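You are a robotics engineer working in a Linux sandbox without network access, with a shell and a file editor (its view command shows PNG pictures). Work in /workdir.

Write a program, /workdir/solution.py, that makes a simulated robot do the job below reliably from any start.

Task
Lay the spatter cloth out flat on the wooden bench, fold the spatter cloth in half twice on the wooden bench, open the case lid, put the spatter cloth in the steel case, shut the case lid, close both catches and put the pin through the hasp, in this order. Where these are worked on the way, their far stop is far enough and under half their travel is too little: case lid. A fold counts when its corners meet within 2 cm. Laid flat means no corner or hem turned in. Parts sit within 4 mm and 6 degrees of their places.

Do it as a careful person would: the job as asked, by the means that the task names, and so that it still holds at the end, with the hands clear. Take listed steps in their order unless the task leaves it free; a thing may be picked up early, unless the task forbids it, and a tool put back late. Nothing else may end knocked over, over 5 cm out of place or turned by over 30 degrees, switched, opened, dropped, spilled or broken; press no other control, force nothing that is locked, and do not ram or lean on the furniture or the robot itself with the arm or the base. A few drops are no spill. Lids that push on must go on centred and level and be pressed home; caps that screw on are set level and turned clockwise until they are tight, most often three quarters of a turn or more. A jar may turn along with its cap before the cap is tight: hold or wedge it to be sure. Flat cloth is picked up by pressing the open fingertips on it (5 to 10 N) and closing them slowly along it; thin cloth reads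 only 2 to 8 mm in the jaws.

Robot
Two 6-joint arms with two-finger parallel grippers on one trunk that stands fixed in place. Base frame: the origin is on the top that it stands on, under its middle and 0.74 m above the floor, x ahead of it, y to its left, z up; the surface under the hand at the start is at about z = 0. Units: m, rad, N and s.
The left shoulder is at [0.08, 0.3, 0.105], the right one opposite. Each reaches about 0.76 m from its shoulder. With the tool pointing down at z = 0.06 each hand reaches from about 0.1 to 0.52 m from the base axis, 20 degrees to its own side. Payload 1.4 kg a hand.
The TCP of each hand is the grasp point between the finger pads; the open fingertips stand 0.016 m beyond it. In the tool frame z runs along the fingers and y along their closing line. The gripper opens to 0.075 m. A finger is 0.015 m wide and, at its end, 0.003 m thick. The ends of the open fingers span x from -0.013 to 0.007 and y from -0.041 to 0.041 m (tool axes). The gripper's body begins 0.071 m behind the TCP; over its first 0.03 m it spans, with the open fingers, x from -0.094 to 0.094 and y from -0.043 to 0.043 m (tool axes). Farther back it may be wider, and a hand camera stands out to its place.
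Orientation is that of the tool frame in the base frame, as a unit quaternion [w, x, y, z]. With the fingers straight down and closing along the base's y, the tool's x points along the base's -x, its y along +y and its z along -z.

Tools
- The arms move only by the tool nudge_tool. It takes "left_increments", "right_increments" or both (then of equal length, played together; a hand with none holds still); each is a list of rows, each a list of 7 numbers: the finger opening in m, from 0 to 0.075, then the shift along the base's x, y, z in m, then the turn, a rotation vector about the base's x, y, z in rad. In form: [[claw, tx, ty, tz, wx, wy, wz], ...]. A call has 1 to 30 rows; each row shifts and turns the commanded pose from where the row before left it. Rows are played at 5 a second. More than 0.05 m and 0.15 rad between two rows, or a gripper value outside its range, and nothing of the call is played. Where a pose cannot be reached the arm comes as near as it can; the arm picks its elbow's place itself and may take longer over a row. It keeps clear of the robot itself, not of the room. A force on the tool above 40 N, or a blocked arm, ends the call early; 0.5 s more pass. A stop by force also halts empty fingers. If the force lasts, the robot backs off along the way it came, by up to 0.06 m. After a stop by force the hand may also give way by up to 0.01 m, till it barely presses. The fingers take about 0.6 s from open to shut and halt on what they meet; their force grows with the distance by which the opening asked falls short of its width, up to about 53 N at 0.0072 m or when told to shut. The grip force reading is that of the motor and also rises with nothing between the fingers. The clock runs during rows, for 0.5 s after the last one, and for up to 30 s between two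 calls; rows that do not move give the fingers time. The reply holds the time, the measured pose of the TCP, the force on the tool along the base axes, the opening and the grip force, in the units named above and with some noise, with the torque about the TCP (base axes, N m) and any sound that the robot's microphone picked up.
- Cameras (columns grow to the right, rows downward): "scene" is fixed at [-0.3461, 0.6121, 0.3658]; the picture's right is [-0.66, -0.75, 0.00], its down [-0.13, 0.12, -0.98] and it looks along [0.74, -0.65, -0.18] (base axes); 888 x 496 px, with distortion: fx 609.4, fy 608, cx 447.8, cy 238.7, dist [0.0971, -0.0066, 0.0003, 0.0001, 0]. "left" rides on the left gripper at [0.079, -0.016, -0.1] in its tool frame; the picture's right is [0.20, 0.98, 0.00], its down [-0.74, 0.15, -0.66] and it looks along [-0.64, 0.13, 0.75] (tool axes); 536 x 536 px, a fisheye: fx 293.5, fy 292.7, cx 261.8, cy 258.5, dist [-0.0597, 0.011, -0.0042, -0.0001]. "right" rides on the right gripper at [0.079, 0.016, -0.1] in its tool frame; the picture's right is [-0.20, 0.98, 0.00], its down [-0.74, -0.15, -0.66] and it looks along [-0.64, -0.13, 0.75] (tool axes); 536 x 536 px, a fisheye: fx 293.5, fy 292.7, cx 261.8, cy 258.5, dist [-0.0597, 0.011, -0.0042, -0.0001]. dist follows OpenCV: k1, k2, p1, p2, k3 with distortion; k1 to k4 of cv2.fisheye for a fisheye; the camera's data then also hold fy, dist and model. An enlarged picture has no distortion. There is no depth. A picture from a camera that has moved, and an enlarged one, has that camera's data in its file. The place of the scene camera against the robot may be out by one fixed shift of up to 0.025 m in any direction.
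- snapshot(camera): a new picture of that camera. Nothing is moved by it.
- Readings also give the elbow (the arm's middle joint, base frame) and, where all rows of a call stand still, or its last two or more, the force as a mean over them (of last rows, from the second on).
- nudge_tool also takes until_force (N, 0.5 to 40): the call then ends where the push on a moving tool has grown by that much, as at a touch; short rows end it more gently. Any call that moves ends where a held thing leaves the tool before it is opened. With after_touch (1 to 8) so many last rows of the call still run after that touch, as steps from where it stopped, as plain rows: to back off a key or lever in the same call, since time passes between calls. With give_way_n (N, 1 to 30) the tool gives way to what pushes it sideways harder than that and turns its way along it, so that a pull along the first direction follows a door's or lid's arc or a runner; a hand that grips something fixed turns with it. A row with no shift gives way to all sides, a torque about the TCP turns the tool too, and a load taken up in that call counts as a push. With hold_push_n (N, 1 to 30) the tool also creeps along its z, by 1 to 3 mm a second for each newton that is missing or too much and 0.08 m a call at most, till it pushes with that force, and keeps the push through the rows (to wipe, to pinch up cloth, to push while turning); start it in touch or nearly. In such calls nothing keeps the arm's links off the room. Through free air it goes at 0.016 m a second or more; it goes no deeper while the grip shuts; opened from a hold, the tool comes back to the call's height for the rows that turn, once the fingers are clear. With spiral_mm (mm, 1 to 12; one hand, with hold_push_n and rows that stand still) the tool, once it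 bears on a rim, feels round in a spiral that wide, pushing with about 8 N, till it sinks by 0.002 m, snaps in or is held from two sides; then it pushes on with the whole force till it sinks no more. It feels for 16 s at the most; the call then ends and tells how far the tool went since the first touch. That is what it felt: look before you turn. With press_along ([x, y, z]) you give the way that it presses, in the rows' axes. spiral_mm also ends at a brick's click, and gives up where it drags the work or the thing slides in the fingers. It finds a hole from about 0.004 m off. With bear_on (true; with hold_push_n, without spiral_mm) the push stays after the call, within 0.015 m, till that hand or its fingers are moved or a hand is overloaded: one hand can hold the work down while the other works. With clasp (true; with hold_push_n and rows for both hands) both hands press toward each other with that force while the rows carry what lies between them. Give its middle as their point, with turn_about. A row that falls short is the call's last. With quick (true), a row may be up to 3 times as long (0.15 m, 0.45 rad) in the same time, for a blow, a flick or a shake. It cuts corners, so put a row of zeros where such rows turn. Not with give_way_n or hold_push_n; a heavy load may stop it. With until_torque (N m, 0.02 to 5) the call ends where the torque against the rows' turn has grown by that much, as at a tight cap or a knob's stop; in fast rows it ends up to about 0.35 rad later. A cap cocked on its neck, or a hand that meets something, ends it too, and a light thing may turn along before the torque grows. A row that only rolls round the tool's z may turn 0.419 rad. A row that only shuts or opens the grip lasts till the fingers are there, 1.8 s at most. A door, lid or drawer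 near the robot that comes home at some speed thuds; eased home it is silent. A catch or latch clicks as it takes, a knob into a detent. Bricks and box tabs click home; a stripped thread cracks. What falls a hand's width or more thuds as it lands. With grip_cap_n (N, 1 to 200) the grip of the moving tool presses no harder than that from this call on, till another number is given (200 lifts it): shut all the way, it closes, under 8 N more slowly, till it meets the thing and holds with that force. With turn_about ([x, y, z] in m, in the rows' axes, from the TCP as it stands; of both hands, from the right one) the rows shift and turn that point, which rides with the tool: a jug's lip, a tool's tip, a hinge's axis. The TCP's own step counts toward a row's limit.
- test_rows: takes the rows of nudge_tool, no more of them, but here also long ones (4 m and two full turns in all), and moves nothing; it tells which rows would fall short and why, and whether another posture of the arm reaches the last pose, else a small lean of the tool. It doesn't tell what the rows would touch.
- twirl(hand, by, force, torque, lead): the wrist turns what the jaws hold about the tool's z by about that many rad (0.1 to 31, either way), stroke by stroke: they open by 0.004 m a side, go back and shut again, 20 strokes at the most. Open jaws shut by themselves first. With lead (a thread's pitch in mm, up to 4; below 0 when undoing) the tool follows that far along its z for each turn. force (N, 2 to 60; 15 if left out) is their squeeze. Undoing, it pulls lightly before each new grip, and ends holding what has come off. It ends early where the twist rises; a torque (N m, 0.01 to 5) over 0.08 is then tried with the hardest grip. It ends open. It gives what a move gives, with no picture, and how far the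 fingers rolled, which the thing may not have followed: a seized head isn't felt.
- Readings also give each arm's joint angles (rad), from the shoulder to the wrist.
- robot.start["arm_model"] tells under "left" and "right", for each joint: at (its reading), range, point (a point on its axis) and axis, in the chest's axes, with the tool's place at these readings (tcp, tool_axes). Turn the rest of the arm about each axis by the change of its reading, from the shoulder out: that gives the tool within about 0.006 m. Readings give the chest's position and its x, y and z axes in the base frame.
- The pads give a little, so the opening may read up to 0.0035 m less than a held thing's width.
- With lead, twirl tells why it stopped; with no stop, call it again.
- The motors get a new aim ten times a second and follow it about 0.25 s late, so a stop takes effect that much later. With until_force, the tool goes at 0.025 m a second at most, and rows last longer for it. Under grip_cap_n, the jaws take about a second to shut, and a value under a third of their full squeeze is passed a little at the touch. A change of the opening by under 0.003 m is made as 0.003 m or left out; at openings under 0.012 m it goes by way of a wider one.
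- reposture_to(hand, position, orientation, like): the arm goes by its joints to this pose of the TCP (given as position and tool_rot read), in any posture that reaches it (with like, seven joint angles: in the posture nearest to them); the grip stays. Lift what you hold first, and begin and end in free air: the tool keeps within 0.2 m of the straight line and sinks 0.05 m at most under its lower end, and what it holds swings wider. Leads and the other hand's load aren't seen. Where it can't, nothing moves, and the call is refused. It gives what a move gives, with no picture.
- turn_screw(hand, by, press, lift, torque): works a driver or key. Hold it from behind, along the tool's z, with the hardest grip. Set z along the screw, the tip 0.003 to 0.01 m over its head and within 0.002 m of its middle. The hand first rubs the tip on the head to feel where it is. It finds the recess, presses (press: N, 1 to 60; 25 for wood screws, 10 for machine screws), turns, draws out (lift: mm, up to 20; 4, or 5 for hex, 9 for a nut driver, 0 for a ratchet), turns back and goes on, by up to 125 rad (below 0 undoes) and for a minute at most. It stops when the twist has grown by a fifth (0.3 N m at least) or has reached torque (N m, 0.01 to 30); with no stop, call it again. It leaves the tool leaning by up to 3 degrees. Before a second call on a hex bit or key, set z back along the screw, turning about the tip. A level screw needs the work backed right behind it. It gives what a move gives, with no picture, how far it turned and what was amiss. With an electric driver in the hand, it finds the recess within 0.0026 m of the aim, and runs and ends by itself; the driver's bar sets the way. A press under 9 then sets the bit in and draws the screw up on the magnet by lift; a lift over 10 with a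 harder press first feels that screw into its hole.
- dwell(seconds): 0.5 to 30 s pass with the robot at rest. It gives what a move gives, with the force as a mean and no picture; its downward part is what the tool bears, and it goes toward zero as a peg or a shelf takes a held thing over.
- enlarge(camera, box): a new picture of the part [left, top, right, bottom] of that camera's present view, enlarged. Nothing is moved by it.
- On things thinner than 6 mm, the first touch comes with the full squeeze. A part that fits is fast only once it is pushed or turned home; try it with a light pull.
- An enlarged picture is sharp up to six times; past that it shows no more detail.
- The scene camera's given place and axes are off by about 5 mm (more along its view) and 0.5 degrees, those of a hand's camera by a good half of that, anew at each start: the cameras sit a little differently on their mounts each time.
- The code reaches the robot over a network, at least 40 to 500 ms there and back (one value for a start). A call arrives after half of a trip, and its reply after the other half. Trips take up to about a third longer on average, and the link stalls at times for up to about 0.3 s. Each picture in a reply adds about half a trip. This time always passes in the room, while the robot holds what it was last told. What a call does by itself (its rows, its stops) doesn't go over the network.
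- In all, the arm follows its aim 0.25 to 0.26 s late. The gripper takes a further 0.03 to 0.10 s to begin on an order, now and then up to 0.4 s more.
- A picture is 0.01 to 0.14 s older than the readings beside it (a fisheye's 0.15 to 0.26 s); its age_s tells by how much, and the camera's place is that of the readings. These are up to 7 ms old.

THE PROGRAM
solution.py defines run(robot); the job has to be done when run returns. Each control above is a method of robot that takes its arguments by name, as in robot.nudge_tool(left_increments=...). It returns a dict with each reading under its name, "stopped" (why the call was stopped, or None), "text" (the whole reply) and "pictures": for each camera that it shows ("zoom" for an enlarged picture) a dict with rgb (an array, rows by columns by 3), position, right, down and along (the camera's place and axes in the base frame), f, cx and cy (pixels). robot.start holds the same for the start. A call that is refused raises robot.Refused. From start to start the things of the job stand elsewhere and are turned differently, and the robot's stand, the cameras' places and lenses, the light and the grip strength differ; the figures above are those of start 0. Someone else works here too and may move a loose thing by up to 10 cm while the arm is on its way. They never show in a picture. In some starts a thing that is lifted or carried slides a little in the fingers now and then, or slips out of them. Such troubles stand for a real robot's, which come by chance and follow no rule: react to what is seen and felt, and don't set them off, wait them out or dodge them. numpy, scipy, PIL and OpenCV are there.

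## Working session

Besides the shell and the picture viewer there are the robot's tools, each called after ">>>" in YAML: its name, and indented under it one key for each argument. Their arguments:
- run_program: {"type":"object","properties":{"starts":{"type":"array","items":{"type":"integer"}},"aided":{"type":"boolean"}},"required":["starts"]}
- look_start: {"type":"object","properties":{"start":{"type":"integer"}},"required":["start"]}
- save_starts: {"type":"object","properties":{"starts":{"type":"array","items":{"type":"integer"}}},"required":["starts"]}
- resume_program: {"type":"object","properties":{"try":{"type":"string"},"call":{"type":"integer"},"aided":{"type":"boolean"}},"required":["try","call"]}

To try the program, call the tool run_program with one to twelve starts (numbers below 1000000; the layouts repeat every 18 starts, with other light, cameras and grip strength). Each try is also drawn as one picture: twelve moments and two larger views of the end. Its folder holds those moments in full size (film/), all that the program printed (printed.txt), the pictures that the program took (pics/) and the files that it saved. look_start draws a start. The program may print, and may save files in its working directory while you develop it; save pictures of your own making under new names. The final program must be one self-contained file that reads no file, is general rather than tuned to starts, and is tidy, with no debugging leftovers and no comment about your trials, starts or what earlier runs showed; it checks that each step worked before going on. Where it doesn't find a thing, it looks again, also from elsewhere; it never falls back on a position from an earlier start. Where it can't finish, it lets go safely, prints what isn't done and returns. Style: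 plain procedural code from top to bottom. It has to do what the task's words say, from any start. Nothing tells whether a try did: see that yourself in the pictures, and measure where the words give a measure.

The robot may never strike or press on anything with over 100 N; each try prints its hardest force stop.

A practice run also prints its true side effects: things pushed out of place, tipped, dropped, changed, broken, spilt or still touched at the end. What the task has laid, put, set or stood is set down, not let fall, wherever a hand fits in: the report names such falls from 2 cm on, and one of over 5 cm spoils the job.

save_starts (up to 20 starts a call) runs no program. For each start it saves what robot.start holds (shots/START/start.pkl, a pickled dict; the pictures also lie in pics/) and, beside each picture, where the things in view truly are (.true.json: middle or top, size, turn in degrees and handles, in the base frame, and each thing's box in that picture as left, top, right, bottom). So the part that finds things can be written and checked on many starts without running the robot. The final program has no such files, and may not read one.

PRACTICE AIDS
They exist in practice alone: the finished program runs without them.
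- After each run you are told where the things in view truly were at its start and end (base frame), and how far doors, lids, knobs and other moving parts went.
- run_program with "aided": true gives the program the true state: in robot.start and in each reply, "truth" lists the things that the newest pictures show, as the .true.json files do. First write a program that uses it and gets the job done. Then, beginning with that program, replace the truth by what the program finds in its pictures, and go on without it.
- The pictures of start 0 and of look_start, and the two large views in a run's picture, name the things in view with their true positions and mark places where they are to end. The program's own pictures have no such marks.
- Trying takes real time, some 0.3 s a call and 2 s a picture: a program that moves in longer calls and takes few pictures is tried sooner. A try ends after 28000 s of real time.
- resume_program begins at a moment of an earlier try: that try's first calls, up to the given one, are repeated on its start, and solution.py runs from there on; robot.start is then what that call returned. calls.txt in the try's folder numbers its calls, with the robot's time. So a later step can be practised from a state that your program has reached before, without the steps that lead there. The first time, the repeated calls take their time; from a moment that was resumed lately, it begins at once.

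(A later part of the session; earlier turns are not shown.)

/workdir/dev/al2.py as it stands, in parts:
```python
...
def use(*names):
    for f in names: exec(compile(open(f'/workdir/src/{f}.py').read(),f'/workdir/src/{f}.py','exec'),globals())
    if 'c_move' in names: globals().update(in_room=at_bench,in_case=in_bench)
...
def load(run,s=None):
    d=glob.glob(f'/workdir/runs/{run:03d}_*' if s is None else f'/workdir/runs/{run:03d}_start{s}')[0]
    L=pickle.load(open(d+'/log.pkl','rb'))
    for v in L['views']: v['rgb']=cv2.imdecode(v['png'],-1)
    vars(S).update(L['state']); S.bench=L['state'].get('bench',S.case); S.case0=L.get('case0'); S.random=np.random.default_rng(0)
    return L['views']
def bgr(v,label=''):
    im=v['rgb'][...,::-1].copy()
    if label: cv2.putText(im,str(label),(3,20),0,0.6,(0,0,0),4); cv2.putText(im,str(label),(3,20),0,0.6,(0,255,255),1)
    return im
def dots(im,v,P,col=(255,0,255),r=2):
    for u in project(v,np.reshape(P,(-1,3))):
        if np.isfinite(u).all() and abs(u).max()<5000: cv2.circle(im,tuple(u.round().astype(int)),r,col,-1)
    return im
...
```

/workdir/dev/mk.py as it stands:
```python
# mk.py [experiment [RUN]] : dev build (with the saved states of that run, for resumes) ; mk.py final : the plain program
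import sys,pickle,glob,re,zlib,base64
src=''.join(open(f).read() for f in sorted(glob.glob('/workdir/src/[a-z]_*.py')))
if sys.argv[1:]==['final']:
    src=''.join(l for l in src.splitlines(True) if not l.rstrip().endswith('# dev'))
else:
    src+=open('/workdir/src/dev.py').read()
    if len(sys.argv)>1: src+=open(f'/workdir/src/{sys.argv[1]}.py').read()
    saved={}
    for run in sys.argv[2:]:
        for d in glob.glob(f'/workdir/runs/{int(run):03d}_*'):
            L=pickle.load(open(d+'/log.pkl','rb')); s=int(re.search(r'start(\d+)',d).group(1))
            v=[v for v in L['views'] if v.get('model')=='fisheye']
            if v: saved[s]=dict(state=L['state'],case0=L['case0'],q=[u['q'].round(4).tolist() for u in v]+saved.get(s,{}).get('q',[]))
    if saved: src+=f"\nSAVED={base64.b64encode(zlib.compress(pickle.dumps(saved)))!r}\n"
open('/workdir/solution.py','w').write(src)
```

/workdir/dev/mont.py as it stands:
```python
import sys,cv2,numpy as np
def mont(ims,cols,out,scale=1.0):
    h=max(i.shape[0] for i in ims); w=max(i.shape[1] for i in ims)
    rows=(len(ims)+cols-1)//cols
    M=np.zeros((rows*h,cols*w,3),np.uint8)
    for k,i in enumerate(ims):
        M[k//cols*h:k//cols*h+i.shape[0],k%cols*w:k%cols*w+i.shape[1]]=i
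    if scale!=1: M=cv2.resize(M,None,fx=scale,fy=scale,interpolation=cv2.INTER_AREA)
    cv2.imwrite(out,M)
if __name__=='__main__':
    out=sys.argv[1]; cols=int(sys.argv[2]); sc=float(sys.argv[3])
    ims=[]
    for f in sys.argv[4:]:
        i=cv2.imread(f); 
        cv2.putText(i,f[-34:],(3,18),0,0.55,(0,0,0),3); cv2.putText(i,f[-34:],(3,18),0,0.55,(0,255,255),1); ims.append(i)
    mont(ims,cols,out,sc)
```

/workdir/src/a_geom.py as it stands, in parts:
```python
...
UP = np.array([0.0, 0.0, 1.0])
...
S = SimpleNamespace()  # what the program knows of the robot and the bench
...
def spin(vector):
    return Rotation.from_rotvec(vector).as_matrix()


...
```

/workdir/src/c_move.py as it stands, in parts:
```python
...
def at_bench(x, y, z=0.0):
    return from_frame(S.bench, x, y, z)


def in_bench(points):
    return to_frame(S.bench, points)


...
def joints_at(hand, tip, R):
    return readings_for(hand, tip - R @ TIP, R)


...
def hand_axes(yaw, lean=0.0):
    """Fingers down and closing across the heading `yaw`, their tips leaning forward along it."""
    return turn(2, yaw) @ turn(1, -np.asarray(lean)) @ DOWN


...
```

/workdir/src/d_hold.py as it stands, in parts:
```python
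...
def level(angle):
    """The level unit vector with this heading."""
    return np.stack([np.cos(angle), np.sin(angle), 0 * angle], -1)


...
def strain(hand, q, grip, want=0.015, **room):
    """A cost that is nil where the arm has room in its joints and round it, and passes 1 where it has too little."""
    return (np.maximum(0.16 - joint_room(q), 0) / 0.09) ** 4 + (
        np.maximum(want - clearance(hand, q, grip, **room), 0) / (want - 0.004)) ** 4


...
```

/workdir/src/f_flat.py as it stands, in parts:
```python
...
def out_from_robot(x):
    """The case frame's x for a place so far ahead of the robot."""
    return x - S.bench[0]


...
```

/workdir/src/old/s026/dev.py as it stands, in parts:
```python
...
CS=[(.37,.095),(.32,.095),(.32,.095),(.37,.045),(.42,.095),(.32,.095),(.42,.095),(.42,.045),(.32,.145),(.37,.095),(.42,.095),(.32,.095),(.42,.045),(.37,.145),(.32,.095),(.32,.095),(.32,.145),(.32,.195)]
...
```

View /workdir/dev/a.png

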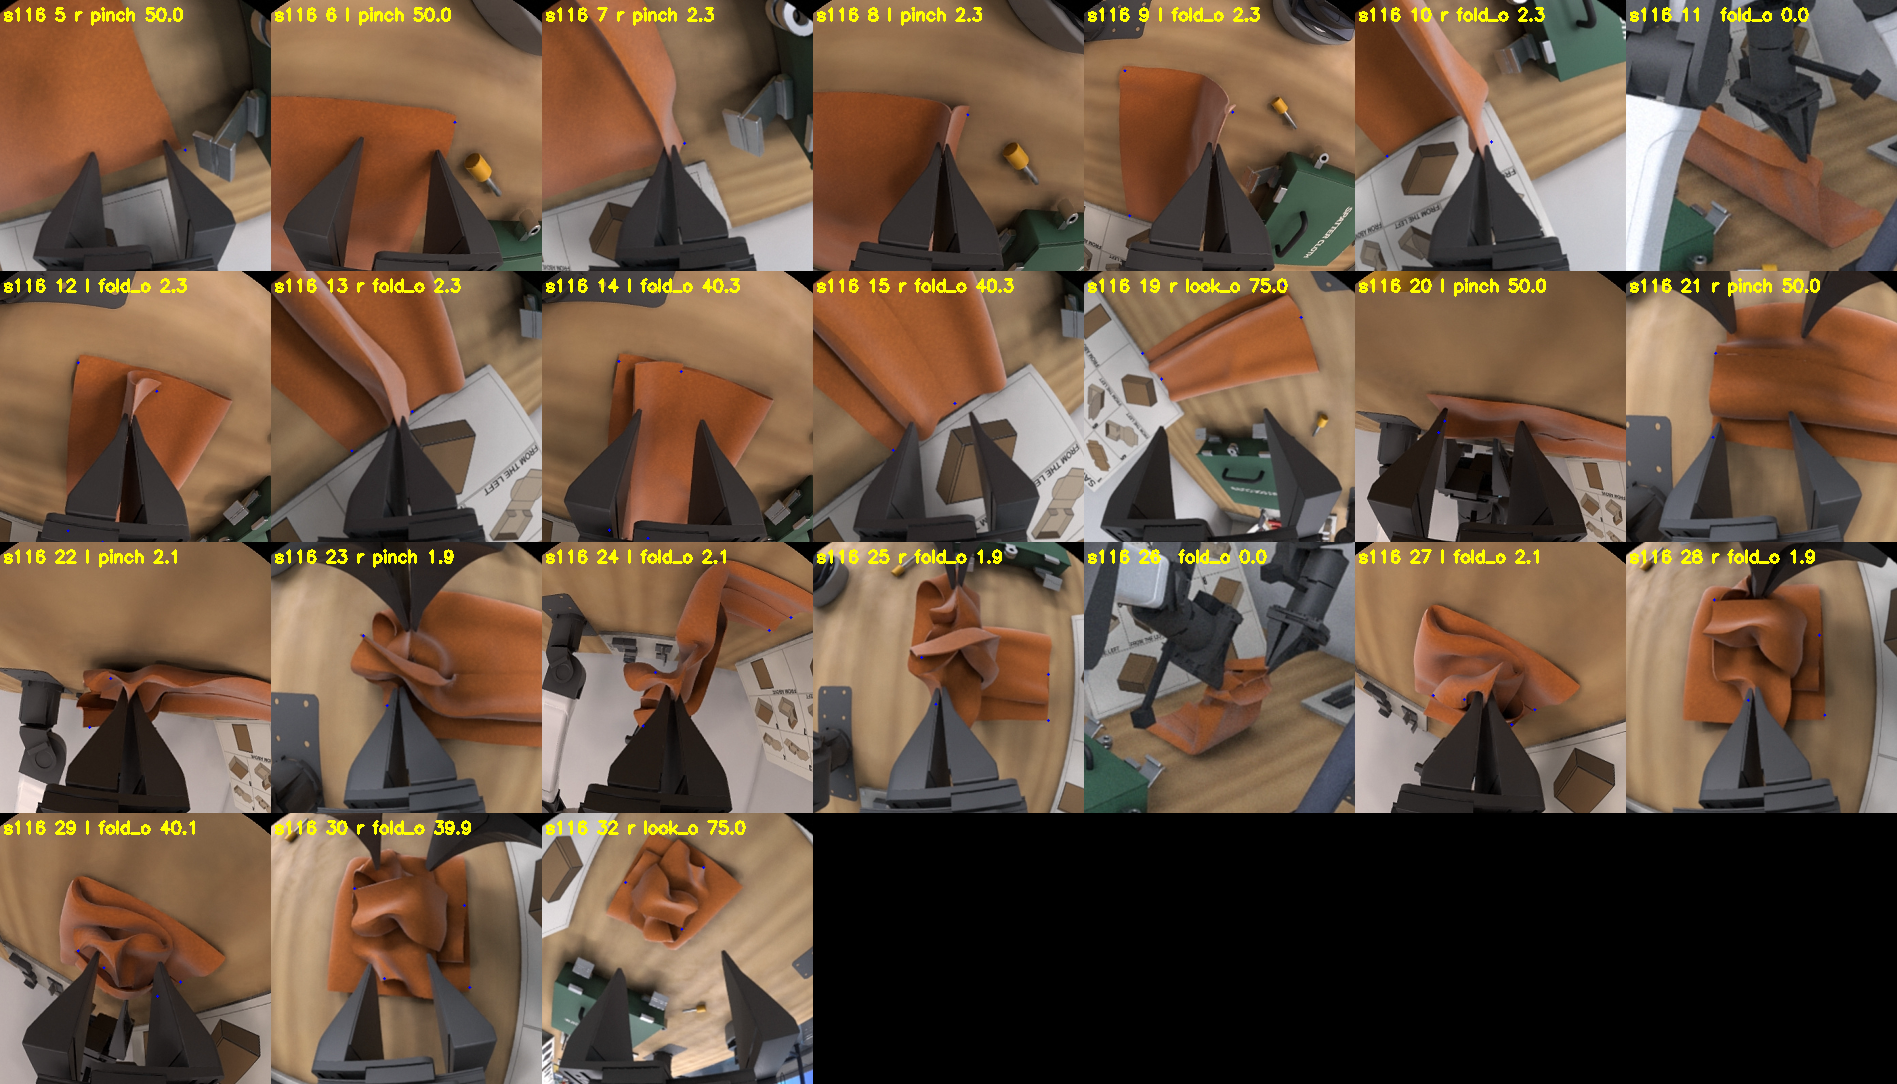

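```bash
cd /workdir && cat dev/al2.py; sed -n 1,200p src/old/s026/x10.py | grep -n -A45 "def ridge\|def fold" | head -120
```

```text
import sys,glob,json,os,pickle,time
sys.path.insert(0,'/workdir/dev')
from mont import mont
def use(*names):
    for f in names: exec(compile(open(f'/workdir/src/{f}.py').read(),f'/workdir/src/{f}.py','exec'),globals())
    if 'c_move' in names: globals().update(in_room=at_bench,in_case=in_bench)
def note(*a): pass
use('a_geom')
np.set_printoptions(suppress=True,precision=4,linewidth=170)
def oldshots(d):
    out=[]; last=None
    for e in pickle.load(open(d+'/log.pkl','rb')):
        if 'left_position' in e: last=e
        if 'rgb' in e and e['cam'] in SIDE:
            c=dict(e['pictures'][e['cam']]); c.update(rgb=e['rgb'],hand=e['cam'],q=read_joints(last,e['cam']),grip=last[e['cam']+'_grip_width'],tag=e['tag'],truth=e.get('truth')); out.append(c)
    return out
def startpkl(s): return pickle.load(open(f'/workdir/shots/{s}/start.pkl','rb'))
CS=[(.37,.095),(.32,.095),(.32,.095),(.37,.045),(.42,.095),(.32,.095),(.42,.095),(.42,.045),(.32,.145),(.37,.095),(.42,.095),(.32,.095),(.42,.045),(.37,.145),(.32,.095),(.32,.095),(.32,.145),(.32,.195)]
def load(run,s=None):
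    d=glob.glob(f'/workdir/runs/{run:03d}_*' if s is None else f'/workdir/runs/{run:03d}_start{s}')[0]
    L=pickle.load(open(d+'/log.pkl','rb'))
    for v in L['views']: v['rgb']=cv2.imdecode(v['png'],-1)
    vars(S).update(L['state']); S.bench=L['state'].get('bench',S.case); S.case0=L.get('case0'); S.random=np.random.default_rng(0)
    return L['views']
def bgr(v,label=''):
    im=v['rgb'][...,::-1].copy()
    if label: cv2.putText(im,str(label),(3,20),0,0.6,(0,0,0),4); cv2.putText(im,str(label),(3,20),0,0.6,(0,255,255),1)
    return im
def dots(im,v,P,col=(255,0,255),r=2):
    for u in project(v,np.reshape(P,(-1,3))):
        if np.isfinite(u).all() and abs(u).max()<5000: cv2.circle(im,tuple(u.round().astype(int)),r,col,-1)
    return im
def to_map(P):
    l=in_case(P); return np.stack([(l[...,1]-MAP_Y[0])/CELL,(l[...,0]-MAP_X[0])/CELL],-1)
def topview(v,mask=None,corners=(),label='',s=None,box=(-.26,.16,-.56,-.12)):
    im=sample(v,v['rgb'],map_points())[...,::-1].astype(np.uint8).copy()
    if mask is not None: cv2.drawContours(im,[outline(mask)],-1,(255,255,255),1)
    a=((np.array(box[:2])-MAP_X[0])/CELL).round().astype(int); b=((np.array(box[2:])-MAP_Y[0])/CELL).round().astype(int)
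    im=im[a[0]:a[1],b[0]:b[1]][::-1,::-1].copy()
    px=lambda P:tuple((np.array([b[1]-1,a[1]-1])-to_map(P)).round().astype(int))
    for c in corners:
        for e in c['edges']: cv2.line(im,px(c['point']),px(c['point']+e['along']*e['run']),(0,255,0),1)
        cv2.putText(im,f"{c['doubt']:.1f}",px(c['point']-c['inward']*0.02),0,0.5,(0,0,0),2)
    t=v['truth'].get('spatter cloth')
    if t and s is not None:
        for k,c in enumerate(np.array(t['own_corners'])-[*CS[s%18],0]):
            p=px(in_room(*c)); cv2.circle(im,p,2,(255,0,0),-1); cv2.putText(im,str(k),p,0,0.5,(255,0,0),2)
        label=f"{label} {t['lies_open']} {t['top_z']}"
    cv2.putText(im,str(label),(5,20),0,0.6,(0,0,0),4); cv2.putText(im,str(label),(5,20),0,0.6,(255,255,255),1)
    return im
14:def ridge(points,closing,opening):
15-    axes,cost=stances(points,closing,opening); note('ridge',cost,[np.arccos(-R[2,2]) for R in axes.values()])
16-    if cost>4: return False
17-    for hand in sorted(points)[::-1]: hover(hand,points[hand],axes[hand],opening)
18-    return pinch(points)
19-def hang_and_lay(hands,way):
20-    P={h:flat(tip_pose(h)[0]) for h in hands}
21-    carry({h:[P[h]+.08*UP,P[h]+.17*UP,P[h]-.065*way+.17*UP] for h in hands},step=.015); scene()
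22-    if not all(map(holds,hands)): note('lost')
23-    for h in hands: look(h)
24-    carry({h:[P[h]+a*way+z*UP for a,z in ((-.05,.135),(-.02,.105),(.03,.055),(.065,.012))] for h in hands},step=.012)
25-    let_go(hands,.03)
26-def inward_of(k,views):
27-    c=true_corners(); m=[x for x in sure_corners(views) if size(x['point']-c[k])<.015]; note('corner',k,len(m),*((m[0]['doubt'],) if m else ()))
28-    return m[0]['inward'] if m else unit(flat(c.mean(0)-c[k]))
29-def near_hem(kl,kr):
30-    c=flat(true_corners()); along=unit(c[kr]-c[kl]); inward=np.cross(UP,along)
31-    for extra in (0,.02,.04):
32-        P={'left':c[kl]+INSET*along+(BITE-GAP)/2*inward,'right':c[kr]-(INSET+extra)*along+(BITE-GAP)/2*inward}
33-        axes,cost=stances(P,heading(inward),BITE+GAP); note('hem',cost,size(c[kr]-c[kl]))
34-        if cost<3: break
35-    else: return False
36-    for h in ('right','left'): hover(h,P[h],axes[h],BITE+GAP)
37-    ok=pinch(P)
38-    if ok:
39-        for h in SIDE: S.held[h]+=wrap(S.case[2]-heading(inward))
40-        ok=lay_sheet(far_edge())
41-    if not ok: let_go(SIDE)
42-    park('left'); return ok
43-def main(robot):
44-    dev_begin(robot); n=STARTS.index(D.start)
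45-    views=peek('start',3); c=true_corners(); M=flat(c.mean(0))
46-    look_from('right',flat(c[0]),unit(flat(c[0])-M)); mask=cloth_map(views); M=from_map(np.argwhere(mask).mean(0)[::-1],0)
47-    angle=wrap(S.case[2]-np.pi/2-heading(c[3]-c[0]))*(1.1 if n%2 else 1); to=in_room(out_from_robot(.315),LANE)
48-    turn_pile(M,to,angle); views=peek('turned',3); c=true_corners(); park('right')
49-    look_from('left',flat(c[0]),unit(flat(c[0])-to)); look_from('left',flat(c[0]),turn(2,-.8)@unit(flat(c[0])-to)); park('left')
50-    if n%3==0:
51-        d=inward_of(1,views); st=plan_stroke('right',flat(c[1])+.022*d,in_room(far_edge()-.03,LANE+.1),d,other=True); note('c1',st.cost)
52-        if st.cost<3: set_on(st,6,.03); slide([st],6); lift_off(['right']); views=peek('c1',3); c=true_corners()
53-    xn=out_from_robot(.2+.2*max(S.case[1]-.095,0)); T=abreast(xn+.015,LANE,0,.262); ins={'left':inward_of(0,views),'right':inward_of(3,views)}; st={}; other=False
54-    for h,k in (('left',0),('right',3),('left',0)):
55-        st[h]=plan_stroke(h,flat(c[k])+.022*ins[h],T[h],ins[h],other=other); other=st[h].whole
56-    note('costs',[s.cost for s in st.values()])
57-    if max(s.cost for s in st.values())<3:
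58-        for h in ('right','left'): set_on(st[h],6,.03); look(h)
59-        slide(st.values(),6); lift_off(SIDE); park('left')
```

```bash
cd /workdir && sed -n 60,100p src/old/s026/x10.py; sed -i 's/S.case0=L.get(.case0.);/S.case0=L.get("case0") if L.get("case0") is not None else np.array([*CS[int(d.split("start")[1])%18],0]);/' dev/al2.py; grep -n "view" runs/018_start0/log.txt | tail -18 | cut -c1-100; python3 - <<'E'
exec(open('/workdir/dev/al2.py').read()); use('b_calib','c_move','d_hold','e_see')
V=load(18,0)
for i,v in enumerate(V[22:],22): print(i,v.get('hand'),v.get('where'),v.get('tag'))
E
```

```text
    else:
        for h,k in (('left',0),('right',3)):
            park(OTHER[h]); s=plan_stroke(h,flat(c[k])+.022*ins[h],T[h],ins[h],other=True); note('single',s.cost)
            if s.cost<3: set_on(s,6,.03); look(h); slide([s],6); lift_off([h])
        park('left')
    peek('dragged'); near_hem(0,3); peek('laid')
    if D.truth['spatter cloth']['lies_open']<.9: near_hem(0,3); peek('laid2')
    if D.truth['spatter cloth']['lies_open']<.85: return
    c=true_corners(); M=flat(c.mean(0)); ex=unit(flat(c[1]+c[2]-c[0]-c[3])); ey=np.cross(UP,ex); opening=(.06,.075)[n//2%2]
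    way=-ex
    if not ridge({'left':M+.128*ey,'right':M-.128*ey},heading(way),opening):
        let_go(SIDE); park('left'); peek('no ridge'); return
    hang_and_lay(list(SIDE),way); park('left'); peek('fold1')
    c=true_corners(); p=flat(c.mean(0))+way*(.125,.075,.1)[n%3]
    if not ridge({'right':p},heading(ey),opening):
        let_go(['right']); peek('no ridge2'); return
    hang_and_lay(['right'],ey); peek('fold2')
157:[115 t=211 w=431]   view 22 right main/near_hem/lay_sheet [[-0.189,-0.196,0.031],[0.067,-0.207,0
166:[120 t=223 w=452]   view 23 right main/peek/look_over [[-0.237,-0.198,0.001],[0.067,-0.207,0.001
168:[122 t=227 w=459]   view 24 right main/peek/look_over [[-0.237,-0.198,0.001],[0.067,-0.207,0.001
184:[132 t=246 w=486]   view 25 left main/ridge/pinch [[-0.237,-0.197,0.001],[0.067,-0.207,0.001],[0
185:[133 t=246 w=490]   view 26 right main/ridge/pinch [[-0.237,-0.197,0.001],[0.067,-0.207,0.001],[
190:[136 t=257 w=530]   view 27 left main/ridge/pinch [[-0.208,-0.194,0.001],[0.051,-0.209,0.001],[0
192:[137 t=257 w=533]   view 28 right main/ridge/pinch [[-0.208,-0.194,0.001],[0.051,-0.209,0.001],[
198:[139 t=263 w=556]   view 29 None run/main/hang_and_lay [[0.003,-0.211,0.034],[0.012,-0.21,0.036]
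199:[140 t=263 w=559]   view 30 left run/main/hang_and_lay [[-0.004,-0.209,0.033],[0.011,-0.21,0.036
200:[141 t=263 w=563]   view 31 right run/main/hang_and_lay [[0.002,-0.209,0.034],[0.013,-0.209,0.03
213:[147 t=286 w=622]   view 32 right main/peek/look_over [[-0.025,-0.204,0.001],[-0.015,-0.217,0.00
215:[149 t=290 w=627]   view 33 right main/peek/look_over [[-0.025,-0.204,0.001],[-0.015,-0.217,0.00
223:[155 t=300 w=647]   view 34 right main/ridge/pinch [[-0.025,-0.204,0.001],[-0.015,-0.217,0.003],
226:[158 t=306 w=671]   view 35 right main/ridge/pinch [[-0.034,-0.203,0.001],[-0.022,-0.216,0.003],
230:[160 t=311 w=692]   view 36 None run/main/hang_and_lay [[-0.144,-0.345,0.001],[-0.086,-0.378,0.0
231:[161 t=311 w=694]   view 37 right run/main/hang_and_lay [[-0.144,-0.345,0.001],[-0.084,-0.382,0.
238:[166 t=325 w=730]   view 38 right main/peek/look_over [[-0.138,-0.33,0.001],[-0.097,-0.384,0.001
240:[168 t=330 w=737]   view 39 right main/peek/look_over [[-0.138,-0.33,0.001],[-0.097,-0.384,0.001
22 right ['main', 'near_hem', 'lay_sheet'] None
23 right ['main', 'peek', 'look_over'] None
24 right ['main', 'peek', 'look_over'] laid
25 left ['main', 'ridge', 'pinch'] None
26 right ['main', 'ridge', 'pinch'] None
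27 left ['main', 'ridge', 'pinch'] None
28 right ['main', 'ridge', 'pinch'] None
29 None ['run', 'main', 'hang_and_lay'] None
30 left ['run', 'main', 'hang_and_lay'] None
31 right ['run', 'main', 'hang_and_lay'] None
32 right ['main', 'peek', 'look_over'] None
33 right ['main', 'peek', 'look_over'] fold1
34 right ['main', 'ridge', 'pinch'] None
35 right ['main', 'ridge', 'pinch'] None
36 None ['run', 'main', 'hang_and_lay'] None
37 right ['run', 'main', 'hang_and_lay'] None
38 right ['main', 'peek', 'look_over'] None
39 right ['main', 'peek', 'look_over'] fold2
```

```bash
cd /workdir && cat > dev/v28.py <<'E'
exec(open('/workdir/dev/al2.py').read()); use('b_calib','c_move','d_hold','e_see')
# v28 cols WHERE run:start ... like v27, tolerant
cols=int(sys.argv[1]); W=int(1900/cols); ims=[]
for a in sys.argv[3:]:
    run,s=map(int,a.split(':')); V=load(run,s); k=0
    for i,v in enumerate(V):
        if set(sys.argv[2].split(','))&set(v['where']+[v.get('tag')]) and not set(os.environ.get('NOT','-').split(','))&set(v['where']+[v.get('hand') or 'scene']):
            k+=1
            if not int(os.environ.get('FROM',0))<k<=int(os.environ.get('N',99)): continue
            im=bgr(v); t=v['truth'].get('spatter cloth'); C=np.array(t['own_corners'])
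            if v.get('hand'):
                dots(im,v,at_bench(*(C-S.case0).T),(255,0,0),2); im=im[0:400,70:470] if v.get('model')=='fisheye' else im
            else:
                X=(np.array(t['centre'])-v['position'])@np.array([v['right'],v['down'],v['along']]).T; u=(X[:2]/X[2]*v['f']+[v['cx'],v['cy']]).astype(int); h=int(os.environ.get('H',110))
                im=im[max(u[1]-h-10,0):u[1]+h-10,max(u[0]-h,0):u[0]+h]
            im=cv2.resize(im,(W,W),interpolation=cv2.INTER_CUBIC); cv2.putText(im,f"s{s} {i} {(v.get('hand') or '')[:1]} {v['where'][-1][:6]} {1000*v.get('grip',0):.1f}",(3,20),0,.55,(0,255,255),2); ims.append(im)
    ims+=[np.zeros((W,W,3),np.uint8)]*(-len(ims)%cols)
mont(ims,cols,'/workdir/dev/a.png',1.0)
E
FROM=2 N=8 python3 dev/v28.py 6 ridge,hang_and_lay,fold1 18:0 18:4 18:7 18:10 2>&1 | tail -3
```

```text
(no output)
```

View /workdir/dev/a.png

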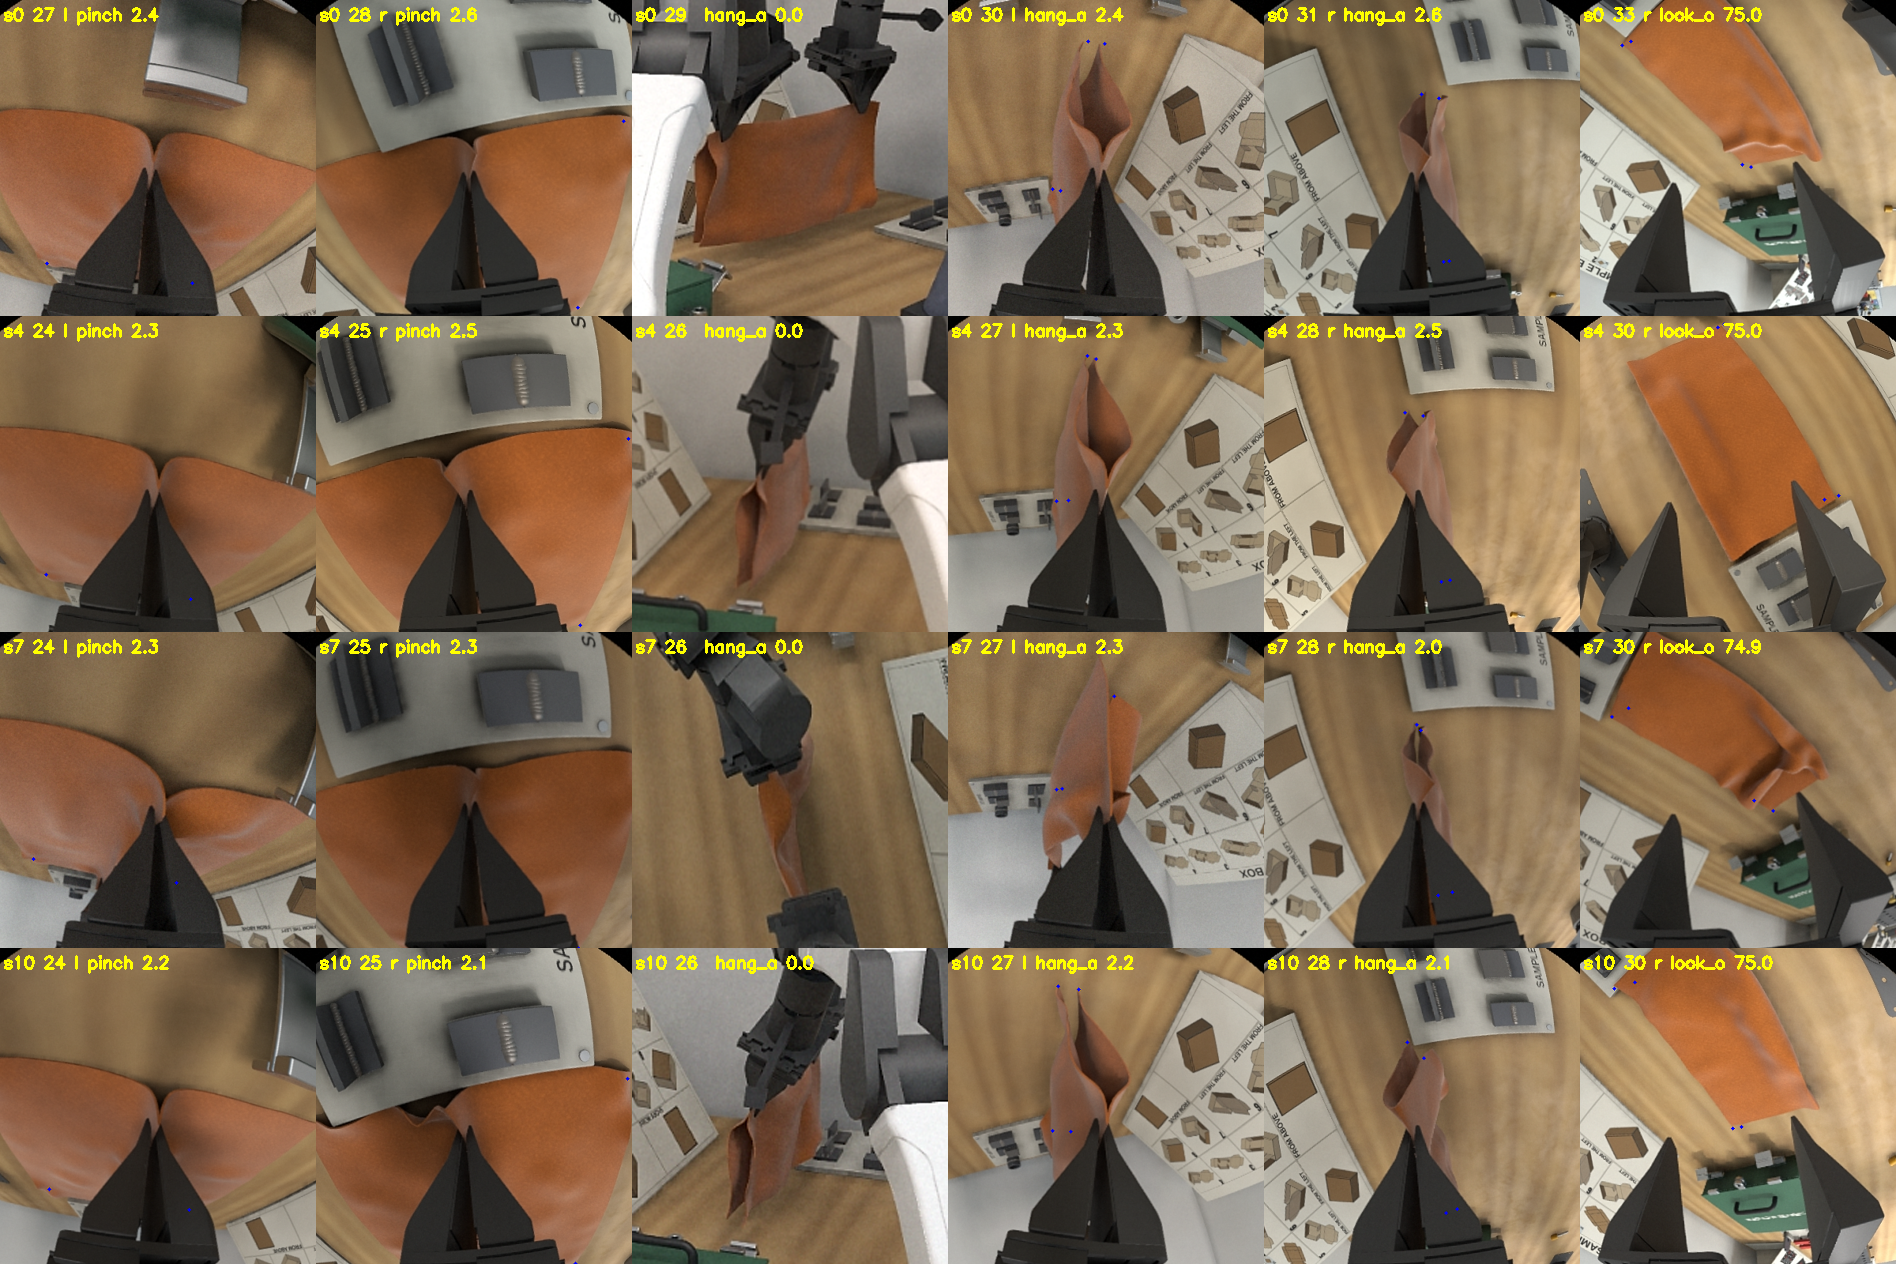

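```bash
cd /workdir; cat /tmp/g.py; cat /tmp/s1.py; cat dev/fake.py; sed -n 1,110p src/a_geom.py
```

```text
exec(open('/workdir/dev/fake.py').read().split("if __name__")[0])
exec(compile(open('/workdir/solution.py').read(),'/workdir/solution.py','exec')); os.chdir('/tmp')
import re
cal=pickle.load(open('/workdir/dev/cal2.pkl','rb'))
for n in map(int,sys.argv[2:]):
    TXT.clear(); f=Fake(n); f.truth.append(dict(name='steel case',top=[*CS[n],0],yaw=0)); D.case0=None; robot=Proxy(f); begin(robot); D.start=n
    S.case=S.bench=np.array([*CS[n],0.]); S.errors={h:np.array(cal[n if n in cal else 0][h]) for h in SIDE}
    for h in SIDE: park(h)
    S.near={h:near_edge(h) for h in SIDE}
    t=time.time()
    try: exec(open(sys.argv[1]).read())
    except Exception: traceback.print_exc()
    print(n,'sim',round(f.t),'cpu',round(time.time()-t))
    for l in TXT:
        if '    ' not in l[:32] and not re.search('view|span|pinched|corner_near|bottom|STATE|pin\\?',l): print(re.sub(r'^\[[^]]*\]','',l)[:150])
def end_in(views,corners,reach=0): return corners,0
def holds(h): return True
def fakemask(x0,x1,y0,y1):
    m=np.zeros((len(MAP_X),len(MAP_Y)),np.uint8); m[np.ix_((MAP_X>x0)&(MAP_X<x1),(MAP_Y>y0)&(MAP_Y<y1))]=1; return m
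x1=min(out_from_robot(.44),.1)
r=fold_first([],fakemask(x1-.303,x1,-.483,-.18))
x1=min(out_from_robot(.16)+.303,.115); park('left')
print(r,fold_second([],fakemask(x1-.303,x1,-.345,-.19)))
# kinematic stand-in, to catch plain mistakes before a real run
exec(open('/workdir/dev/al2.py').read())
class Fake:
    class Refused(Exception): pass
    def __init__(s,n):
        s.start=startpkl(n); s.q={h:read_joints(s.start,h) for h in SIDE}; s.g={h:.075 for h in SIDE}; s.t=0; s.C=np.array(CS[n%18]); s.path=[]
        s.truth=[dict(name='spatter cloth',own_corners=[[*(s.C+k),.001] for k in eval(os.environ.get('CORNERS','((-.12,-.2),(.05,-.25),(.0,-.39),(-.12,-.47))'))],lies_open=.9,top_z=.002)]; s.truth+=[dict(name='case lid',now=0),dict(name='locking pin',centre=[0,0,0],yaw=0)]; s.start['truth']=s.truth; s.pin=(np.array([.133,.05,.0075]),level(np.array(1.0))); s.w={h:.002 for h in SIDE}
    def rep(s):
        r=dict(clock=s.t,stopped=None,text='')
        for h in SIDE:
            q=s.q[h]; k=-SIDE[h]; r[h+'_joint angles']=[k*q[0],q[1],0,q[2],q[3],k*q[4]+np.pi/2,k*q[5]]; r[h+'_force']=[0,0,0]; r[h+'_moment']=[0,0,0]; r[h+'_grip_width']=max(s.g[h],0.012 if D.start in (0,10,12,13) else 0.002); r[h+'_grip_force']=0
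        return r
    def nudge_tool(s,**kw):
        for h in SIDE:
            rows=kw.get(h+'_increments',[]); p,R=forward(h,s.q[h]); assert len(rows)<=30
            for r in rows:
                assert size(np.array(r[1:4]))<=(.15 if kw.get('quick') else .05) and size(np.array(r[4:]))<=.15 and 0<=r[0]<=.075,r
                p=p+r[1:4]; R=spin(r[4:])@R; q=inverse(h,p,R)
                if joint_room(q)<0: print('LIMIT',h,q,p)
                if not np.isnan(q).any(): s.q[h]=q
                pt,Rt=true_tool(h,s.q[h],S.errors[h])
                if r[0]==0 and s.g[h]>0: s.att=(h,(s.pin[0]-pt)@Rt,s.pin[1]@Rt) if size(pt-s.pin[0])<.025 else None
                if r[0]==0 and getattr(s,'att',None) and s.att[0]==h: s.pin=(pt+Rt@s.att[1],Rt@s.att[2])
                s.g[h]=r[0]; s.path.append((h,q))
        s.t+=0.8+0.2*max(len(kw.get(h+'_increments',[])) for h in SIDE)
        return s.rep()
    def dwell(s,seconds): s.t+=seconds; return s.rep()
    def enlarge(s,camera,box): return dict(pictures={'zoom':s.snapshot(camera)['pictures'][camera]})
    def snapshot(s,camera):
        v=dict(s.start['pictures'][camera])
        if camera=='scene': return dict(pictures={camera:v})
        v['eye'],v['axes']=true_camera(camera,s.q[camera],S.errors[camera] if D.start is not None else np.zeros(17))
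        uv=np.stack(np.meshgrid(np.arange(536),np.arange(536)),-1); im=np.zeros((536,536,3),np.uint8)+np.uint8([190,150,100])
        pr=forward('right',s.q['right'])[0]; pl=forward('left',s.q['left'])[0]; C=np.r_[s.C,0]
        if pr[2]>.45: polys=[pr+np.array([[0,0,0],[.08,0,-.27],[.01,.02,-.39]]),pr+np.array([[0,0,0],[-.03,.07,-.27],[.01,.02,-.39]])]
        elif s.g['left']==0 and s.g['right']>0 and pl[2]<.1: polys=[np.array([pl*[1,1,0],pl*[1,1,0]+[0,-.38,0],pl*[1,1,0]+[-.2,-.19,0]])]; s.stage=1
        elif getattr(s,'stage',0): polys=[np.array([[x,C[1]+y,0] for x,y in ((.28,-.192),(.28,-.492),(.41,-.492),(.41,-.192))])]
        else: polys=[C+np.array([[x,y,0] for x,y in ((.05,-.38),(-.02,-.2),(-.15,-.26),(-.1,-.44))])]
        for P in polys: cv2.fillPoly(im,[(project(v,through([*P,P[0]],20))*16).astype(np.int32)],[200,110,55],shift=4)
        for z in np.linspace(0,.054,14): im[(abs(on_plane(v,uv,z)[...,:2]-s.C)<.112).all(-1)]=[50,100,70]
        hd,w=s.pin; n=np.cross(UP,w)
        for a,b,r,col in ((0,.041,.003,[150,150,155]),(-.009,.009,.0075,[220,160,30])): cv2.fillPoly(im,[(project(v,[hd+a*w+r*n,hd+b*w+r*n,hd+b*w-r*n,hd+a*w-r*n])*16).astype(np.int32)],col,shift=4)
        v['rgb']=cv2.GaussianBlur(im,(0,0),0.7)
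        return dict(pictures={camera:v},truth=s.truth)
if __name__=='__main__':
    exec(compile(open('/workdir/solution.py').read(),'/workdir/solution.py','exec')); os.chdir('/tmp'); fingertip_pixels=lambda v:[]
    for n in sys.argv[1:]:
        TXT.clear(); f=Fake(int(n)); t=time.time(); run(f); print(n,'sim',round(f.t),'cpu',round(time.time()-t),[l for l in TXT if '    ' not in l[:32] and 'view' not in l][-6:])
"""Lay the spatter cloth flat, fold it twice, shut it in the steel case, close the catches and pin the hasp."""
import itertools
from types import SimpleNamespace

import cv2
import numpy as np
from scipy.ndimage import label, map_coordinates
from scipy.optimize import least_squares
from scipy.spatial.transform import Rotation

# ---------------------------------------------------------------- the arms

SIDE = {"left": 1.0, "right": -1.0}
OTHER = {"left": "right", "right": "left"}
JOINT_LOW = np.array([-2.5, -1.536, 0.4, -1.536, -1.536, -2.059])
JOINT_HIGH = np.array([2.5, 2.059, 3.054, 1.536, 1.536, 2.059])
DOWN = np.diag([-1.0, 1.0, -1.0])
UP = np.array([0.0, 0.0, 1.0])
TIP = np.array([0.003, 0.0, 0.016])  # between the fingertips, in tool axes
OPEN = 0.075

S = SimpleNamespace()  # what the program knows of the robot and the bench


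class Failed(Exception):
    """A step could not be done."""


def unit(v):
    v = np.asarray(v, float)
    return v / (np.linalg.norm(v, axis=-1, keepdims=True) + 1e-12)


def size(v):
    return np.linalg.norm(v, axis=-1)


def turn(axis, angle):
    """Rotation matrices about the x, y or z axis (0, 1, 2)."""
    angle = np.asarray(angle, float)
    i, j = (axis + 1) % 3, (axis + 2) % 3
    R = np.zeros(angle.shape + (3, 3))
    R[..., axis, axis] = 1
    R[..., i, i] = R[..., j, j] = np.cos(angle)
    R[..., j, i] = np.sin(angle)
    R[..., i, j] = -np.sin(angle)
    return R


def spin(vector):
    return Rotation.from_rotvec(vector).as_matrix()


def arm_base(hand):
    return np.array([0.06, 0.3 * SIDE[hand], 0.105])


def links(hand, q):
    """Origin and axes of the upper arm, the forearm, the wrist and the tool at joint angles q."""
    q = np.moveaxis(np.asarray(q, float), -1, 0)
    post = turn(2, q[0])
    upper = post @ turn(1, q[1])
    fore = upper @ turn(1, q[2])
    wrist = fore @ turn(1, q[3])
    tool = wrist @ turn(0, q[4]) @ turn(2, q[5])
    shoulder = arm_base(hand) + post @ [0.02, 0, 0]
    elbow = shoulder + upper @ [0, 0, 0.264]
    swivel = elbow + fore @ [-0.06, 0, 0.245] + wrist @ [0, 0, 0.074]
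    return (shoulder, upper), (elbow, fore), (swivel, wrist), (swivel + tool @ [0.044, 0, 0.1663], tool)


def forward(hand, q):
    return links(hand, q)[3]


def inverse(hand, p, R):
    """Joint angles for TCP poses; NaN where the arm is too short."""
    w = p - R @ [0.044, 0, 0.1663] - arm_base(hand)
    post = np.arctan2(w[..., 1], w[..., 0])
    M = turn(2, -post) @ R
    pitch = (np.arctan2(M[..., 0, 2], M[..., 2, 2]) + 1) % (2 * np.pi) - 1
    out = size(w[..., :2]) - 0.02 - 0.074 * np.sin(pitch)
    up = w[..., 2] - 0.074 * np.cos(pitch)
    a, b = 0.264, np.hypot(0.06, 0.245)
    cosine = (out ** 2 + up ** 2 - a ** 2 - b ** 2) / (2 * a * b)
    bend = np.arccos(np.where(abs(cosine) > 1, np.nan, cosine))
    lift = np.arctan2(out, up) - np.arctan2(b * np.sin(bend), a + b * np.cos(bend))
    elbow = bend + np.arctan2(0.06, 0.245)
    swing = -np.arcsin(np.clip(M[..., 1, 2], -1, 1))
    return np.stack([post, lift, elbow, pitch - lift - elbow, swing, np.arctan2(M[..., 1, 0], M[..., 1, 1])], -1)


def joint_room(q):
    """How far the tightest joint is from its limit, or the wrist from over the base; negative out of reach."""
    pitch = np.cumsum(q[..., 1:4], -1)
    out = 0.02 + np.sin(pitch) @ [0.264, 0.245, 0.074] - 0.06 * np.cos(pitch[..., 1])
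    return np.nan_to_num(np.minimum(np.minimum(q - JOINT_LOW, JOINT_HIGH - q).min(-1), 4 * (out - 0.05)), nan=-1.0)


def read_joints(reply, hand):
    j, s = reply[hand + "_joint angles"], -SIDE[hand]
    return np.array([s * j[0], j[1], j[3], j[4], s * (j[5] - np.pi / 2), s * j[6]])


def true_tool(hand, q, errors):
    """The true TCP pose at readings q. errors: joint offsets, base shift, camera shift and turn, base tilt."""
    p, R = forward(hand, q + errors[:6])
    tilt = spin([*errors[15:], 0])
    return (p - arm_base(hand)) @ tilt.T + arm_base(hand) + errors[6:9], tilt @ R
```

```bash
cd /workdir && python3 dev/mk.py && cat > /tmp/s2.py <<'E'
def best(hand,p,phi,other,tw=.2):
    # ridge along heading phi; lean about ridge, twist about closing axis
    lean,twist,flip=(a.ravel() for a in np.meshgrid(np.arange(-.5,.91,.1),np.arange(-tw,tw+.01,.1),[0,np.pi]))
    way=level(np.array(phi+np.pi/2))
    R=spin(lean[:,None]*np.cross(way,UP)*-1*-1)@hand_axes(phi+flip,twist)
    q=joints_at(hand,p,R); c=strain(hand,q,0,other=other)+2*twist**2+.2*(lean-.3)**2
    out=[]
    for f in (0,np.pi):
        k=np.nanargmin(np.where(flip==f,np.nan_to_num(c,nan=1e9),np.nan)); out.append((c[k],q[k],lean[k],twist[k]))
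    return out
print('layout',n,CS[n])
for phi in (0,-20,-40):
  print('phi',phi)
  for y in (-.19,-.25,-.31,-.35,-.39):
    row=f'{y:6.2f} '
    for x in (.16,.19,.22,.25,.28):
        z=np.interp(y,[-.36,-.19],[.15,.03]); P=at_bench(out_from_robot(x),y,z); Q=P+.265*level(np.radians(np.array(phi*1.)))
        if in_bench(Q)[0]>.105: row+='      --      '; continue
        res=[]
        for fl in (0,1):
            L=best('left',P,np.radians(phi),False)[fl]; r=best('right',Q,np.radians(phi),L[1]); fr=int(r[1][0]<r[0][0]); L=best('left',P,np.radians(phi),r[fr][1])[fl]
            res.append((max(L[0],r[fr][0]),fl,fr,L[2]))
        c,fl,fr,le=min(res); row+=f'{min(c,99):5.1f} {fl}{fr} {le:4.1f} '
    print(row)
E
python3 /tmp/g.py /tmp/s2.py 7 3 1 10 17
```

```text
layout 7 (0.42, 0.045)
phi 0
 -0.19   0.1 00 -0.2   0.0 00 -0.1   0.0 00 -0.1   0.7 00 -0.2       --      
 -0.25   0.1 00 -0.3   0.1 10 -0.3   0.1 00 -0.3   0.1 00 -0.4       --      
 -0.31   0.2 10 -0.5   0.1 10 -0.5   0.3 10 -0.5   0.2 10 -0.5       --      
 -0.35  99.0 00  0.3  99.0 00  0.3  99.0 00  0.3  99.0 01  0.3       --      
 -0.39  99.0 00  0.3  99.0 00  0.3  99.0 00  0.3  99.0 00  0.3       --      
phi -20
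 -0.19   0.0 00 -0.1   0.1 00 -0.2   0.1 00 -0.2   0.1 00 -0.2       --      
 -0.25   0.1 00 -0.3   0.1 00 -0.4   0.1 00 -0.4   0.1 00 -0.5       --      
 -0.31   1.8 10 -0.5   9.0 10 -0.5  28.8 10 -0.5  69.9 10 -0.5       --      
 -0.35  99.0 00  0.3  99.0 00  0.3  99.0 00  0.3  99.0 00  0.3       --      
 -0.39  99.0 00  0.3  99.0 00  0.3  99.0 00  0.3  99.0 01  0.3       --      
phi -40
 -0.19   0.1 00 -0.2   0.1 00 -0.1   0.1 00 -0.1   0.1 00 -0.2   0.1 00 -0.1 
 -0.25   0.1 00 -0.4   0.1 00 -0.5   0.2 00 -0.5  14.7 00 -0.5  99.0 10  0.1 
 -0.31  99.0 10 -0.5  99.0 10 -0.5  99.0 10 -0.5  99.0 10 -0.5  99.0 10 -0.5 
 -0.35  99.0 00  0.3  99.0 00  0.3  99.0 00  0.3  99.0 00  0.3  99.0 00  0.3 
 -0.39  99.0 00  0.3  99.0 00  0.3  99.0 00  0.3  99.0 00  0.3  99.0 00  0.3 
7 sim 5 cpu 4
layout 3 (0.37, 0.045)
phi 0
 -0.19   0.1 00 -0.2   0.1 10 -0.3       --            --            --      
 -0.25   0.1 10 -0.4   0.1 10 -0.4       --            --            --      
 -0.31   7.4 00 -0.5   5.5 00 -0.5       --            --            --      
 -0.35  99.0 00  0.3  99.0 00  0.3       --            --            --      
 -0.39  99.0 00  0.3  99.0 00  0.3       --            --            --      
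phi -20
 -0.19   0.0 00 -0.1   0.0 00 -0.1   0.1 00 -0.1       --            --      
 -0.25   0.1 00 -0.4   0.1 00 -0.3   0.1 00 -0.4       --            --      
 -0.31   0.2 00 -0.5   3.5 10 -0.5  14.0 10 -0.5       --            --      
 -0.35  99.0 10 -0.5  99.0 00  0.3  99.0 00  0.3       --            --      
 -0.39  99.0 00  0.3  99.0 00  0.3  99.0 00  0.3       --            --      
phi -40
 -0.19   0.0 00 -0.1   0.0 00 -0.1   0.0 00 -0.0   0.1 00 -0.1       --      
 -0.25   0.1 00 -0.4   0.1 00 -0.5   0.2 00 -0.4   0.2 00 -0.5       --      
 -0.31  99.0 10 -0.5  99.0 10 -0.5  99.0 10 -0.5  99.0 10 -0.5       --      
 -0.35  99.0 10 -0.5  99.0 00  0.3  99.0 00  0.3  99.0 00  0.3       --      
 -0.39  99.0 00  0.3  99.0 00  0.3  99.0 00  0.3  99.0 00  0.3       --      
3 sim 4 cpu 2
layout 1 (0.32, 0.095)
phi 0
 -0.19       --            --            --            --            --      
 -0.25       --            --            --            --            --      
 -0.31       --            --            --            --            --      
 -0.35       --            --            --            --            --      
 -0.39       --            --            --            --            --      
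phi -20
 -0.19   0.0 00  0.1       --            --            --            --      
 -0.25   0.1 00 -0.2       --            --            --            --      
 -0.31   0.1 00 -0.4       --            --            --            --      
 -0.35   1.8 10 -0.5       --            --            --            --      
 -0.39  23.2 10 -0.5       --            --            --            --      
phi -40
 -0.19   0.0 00  0.1   0.0 00  0.1   0.0 00 -0.0       --            --      
 -0.25   0.1 00 -0.2   0.1 00 -0.2   0.1 00 -0.3       --            --      
 -0.31   0.2 00 -0.5   0.2 00 -0.5  99.0 10 -0.0       --            --      
 -0.35  99.0 10 -0.5  99.0 10 -0.5  99.0 10 -0.5       --            --      
 -0.39  99.0 10 -0.5  99.0 10 -0.5  99.0 00  0.3       --            --      
1 sim 4 cpu 1
layout 10 (0.42, 0.095)
phi 0
 -0.19   0.0 00 -0.0   0.0 00 -0.0   0.0 00 -0.0   1.5 00 -0.2       --      
 -0.25   0.1 00 -0.2   0.1 00 -0.2   0.1 10 -0.3   0.1 00 -0.3       --      
 -0.31   0.1 10 -0.3   0.1 10 -0.4   0.1 00 -0.4   0.1 00 -0.5       --      
 -0.35   0.2 10 -0.5   0.2 10 -0.5   2.3 10 -0.5  99.0 10 -0.5       --      
 -0.39  99.0 00  0.3  99.0 00  0.3  99.0 00  0.3  99.0 01  0.3       --      
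phi -20
 -0.19   0.0 00 -0.0   0.0 00 -0.0   0.0 00 -0.1   0.0 00 -0.1       --      
 -0.25   0.1 00 -0.2   0.1 00 -0.2   0.1 00 -0.3   0.1 00 -0.3       --      
 -0.31   0.1 00 -0.5   0.1 00 -0.5   0.2 00 -0.5   0.2 00 -0.5       --      
 -0.35   0.5 10 -0.5   3.2 10 -0.5  13.6 10 -0.5  39.2 10 -0.5       --      
 -0.39   6.5 10 -0.5  99.0 00  0.3  99.0 00  0.3  99.0 00  0.3       --      
phi -40
 -0.19   0.0 00 -0.0   0.0 00  0.1   0.0 00  0.1   0.0 00 -0.0   0.1 00 -0.1 
 -0.25   0.1 00 -0.3   0.1 00 -0.3   0.1 00 -0.4   0.1 00 -0.5   0.2 00 -0.4 
 -0.31   0.2 00 -0.5  99.0 10 -0.0  99.0 10 -0.1  99.0 10 -0.1  99.0 10 -0.5 
 -0.35  99.0 10 -0.5  99.0 10 -0.5  99.0 10 -0.5  99.0 10 -0.5  99.0 00  0.3 
 -0.39  99.0 10 -0.5  99.0 00  0.3  99.0 00  0.3  99.0 00  0.3  99.0 00  0.3 
10 sim 4 cpu 3
layout 17 (0.32, 0.195)
phi 0
 -0.19       --            --            --            --            --      
 -0.25       --            --            --            --            --      
 -0.31       --            --            --            --            --      
 -0.35       --            --            --            --            --      
 -0.39       --            --            --            --            --      
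phi -20
 -0.19   0.0 00  0.3       --            --            --            --      
 -0.25   0.0 00  0.1       --            --            --            --      
 -0.31   0.1 00 -0.2       --            --            --            --      
 -0.35   0.1 00 -0.3       --            --            --            --      
 -0.39   0.1 00 -0.4       --            --            --            --      
phi -40
 -0.19   0.0 00  0.1   0.0 00  0.3   0.0 00  0.3       --            --      
 -0.25   0.0 00  0.1   0.0 00  0.1   0.0 00 -0.0       --            --      
 -0.31   0.1 00 -0.1   0.1 00 -0.2   0.1 00 -0.2       --            --      
 -0.35   0.1 00 -0.4   0.1 00 -0.4   0.1 00 -0.5       --            --      
 -0.39   0.2 00 -0.5   0.2 00 -0.5  99.0 10 -0.0       --            --      
17 sim 4 cpu 1
```

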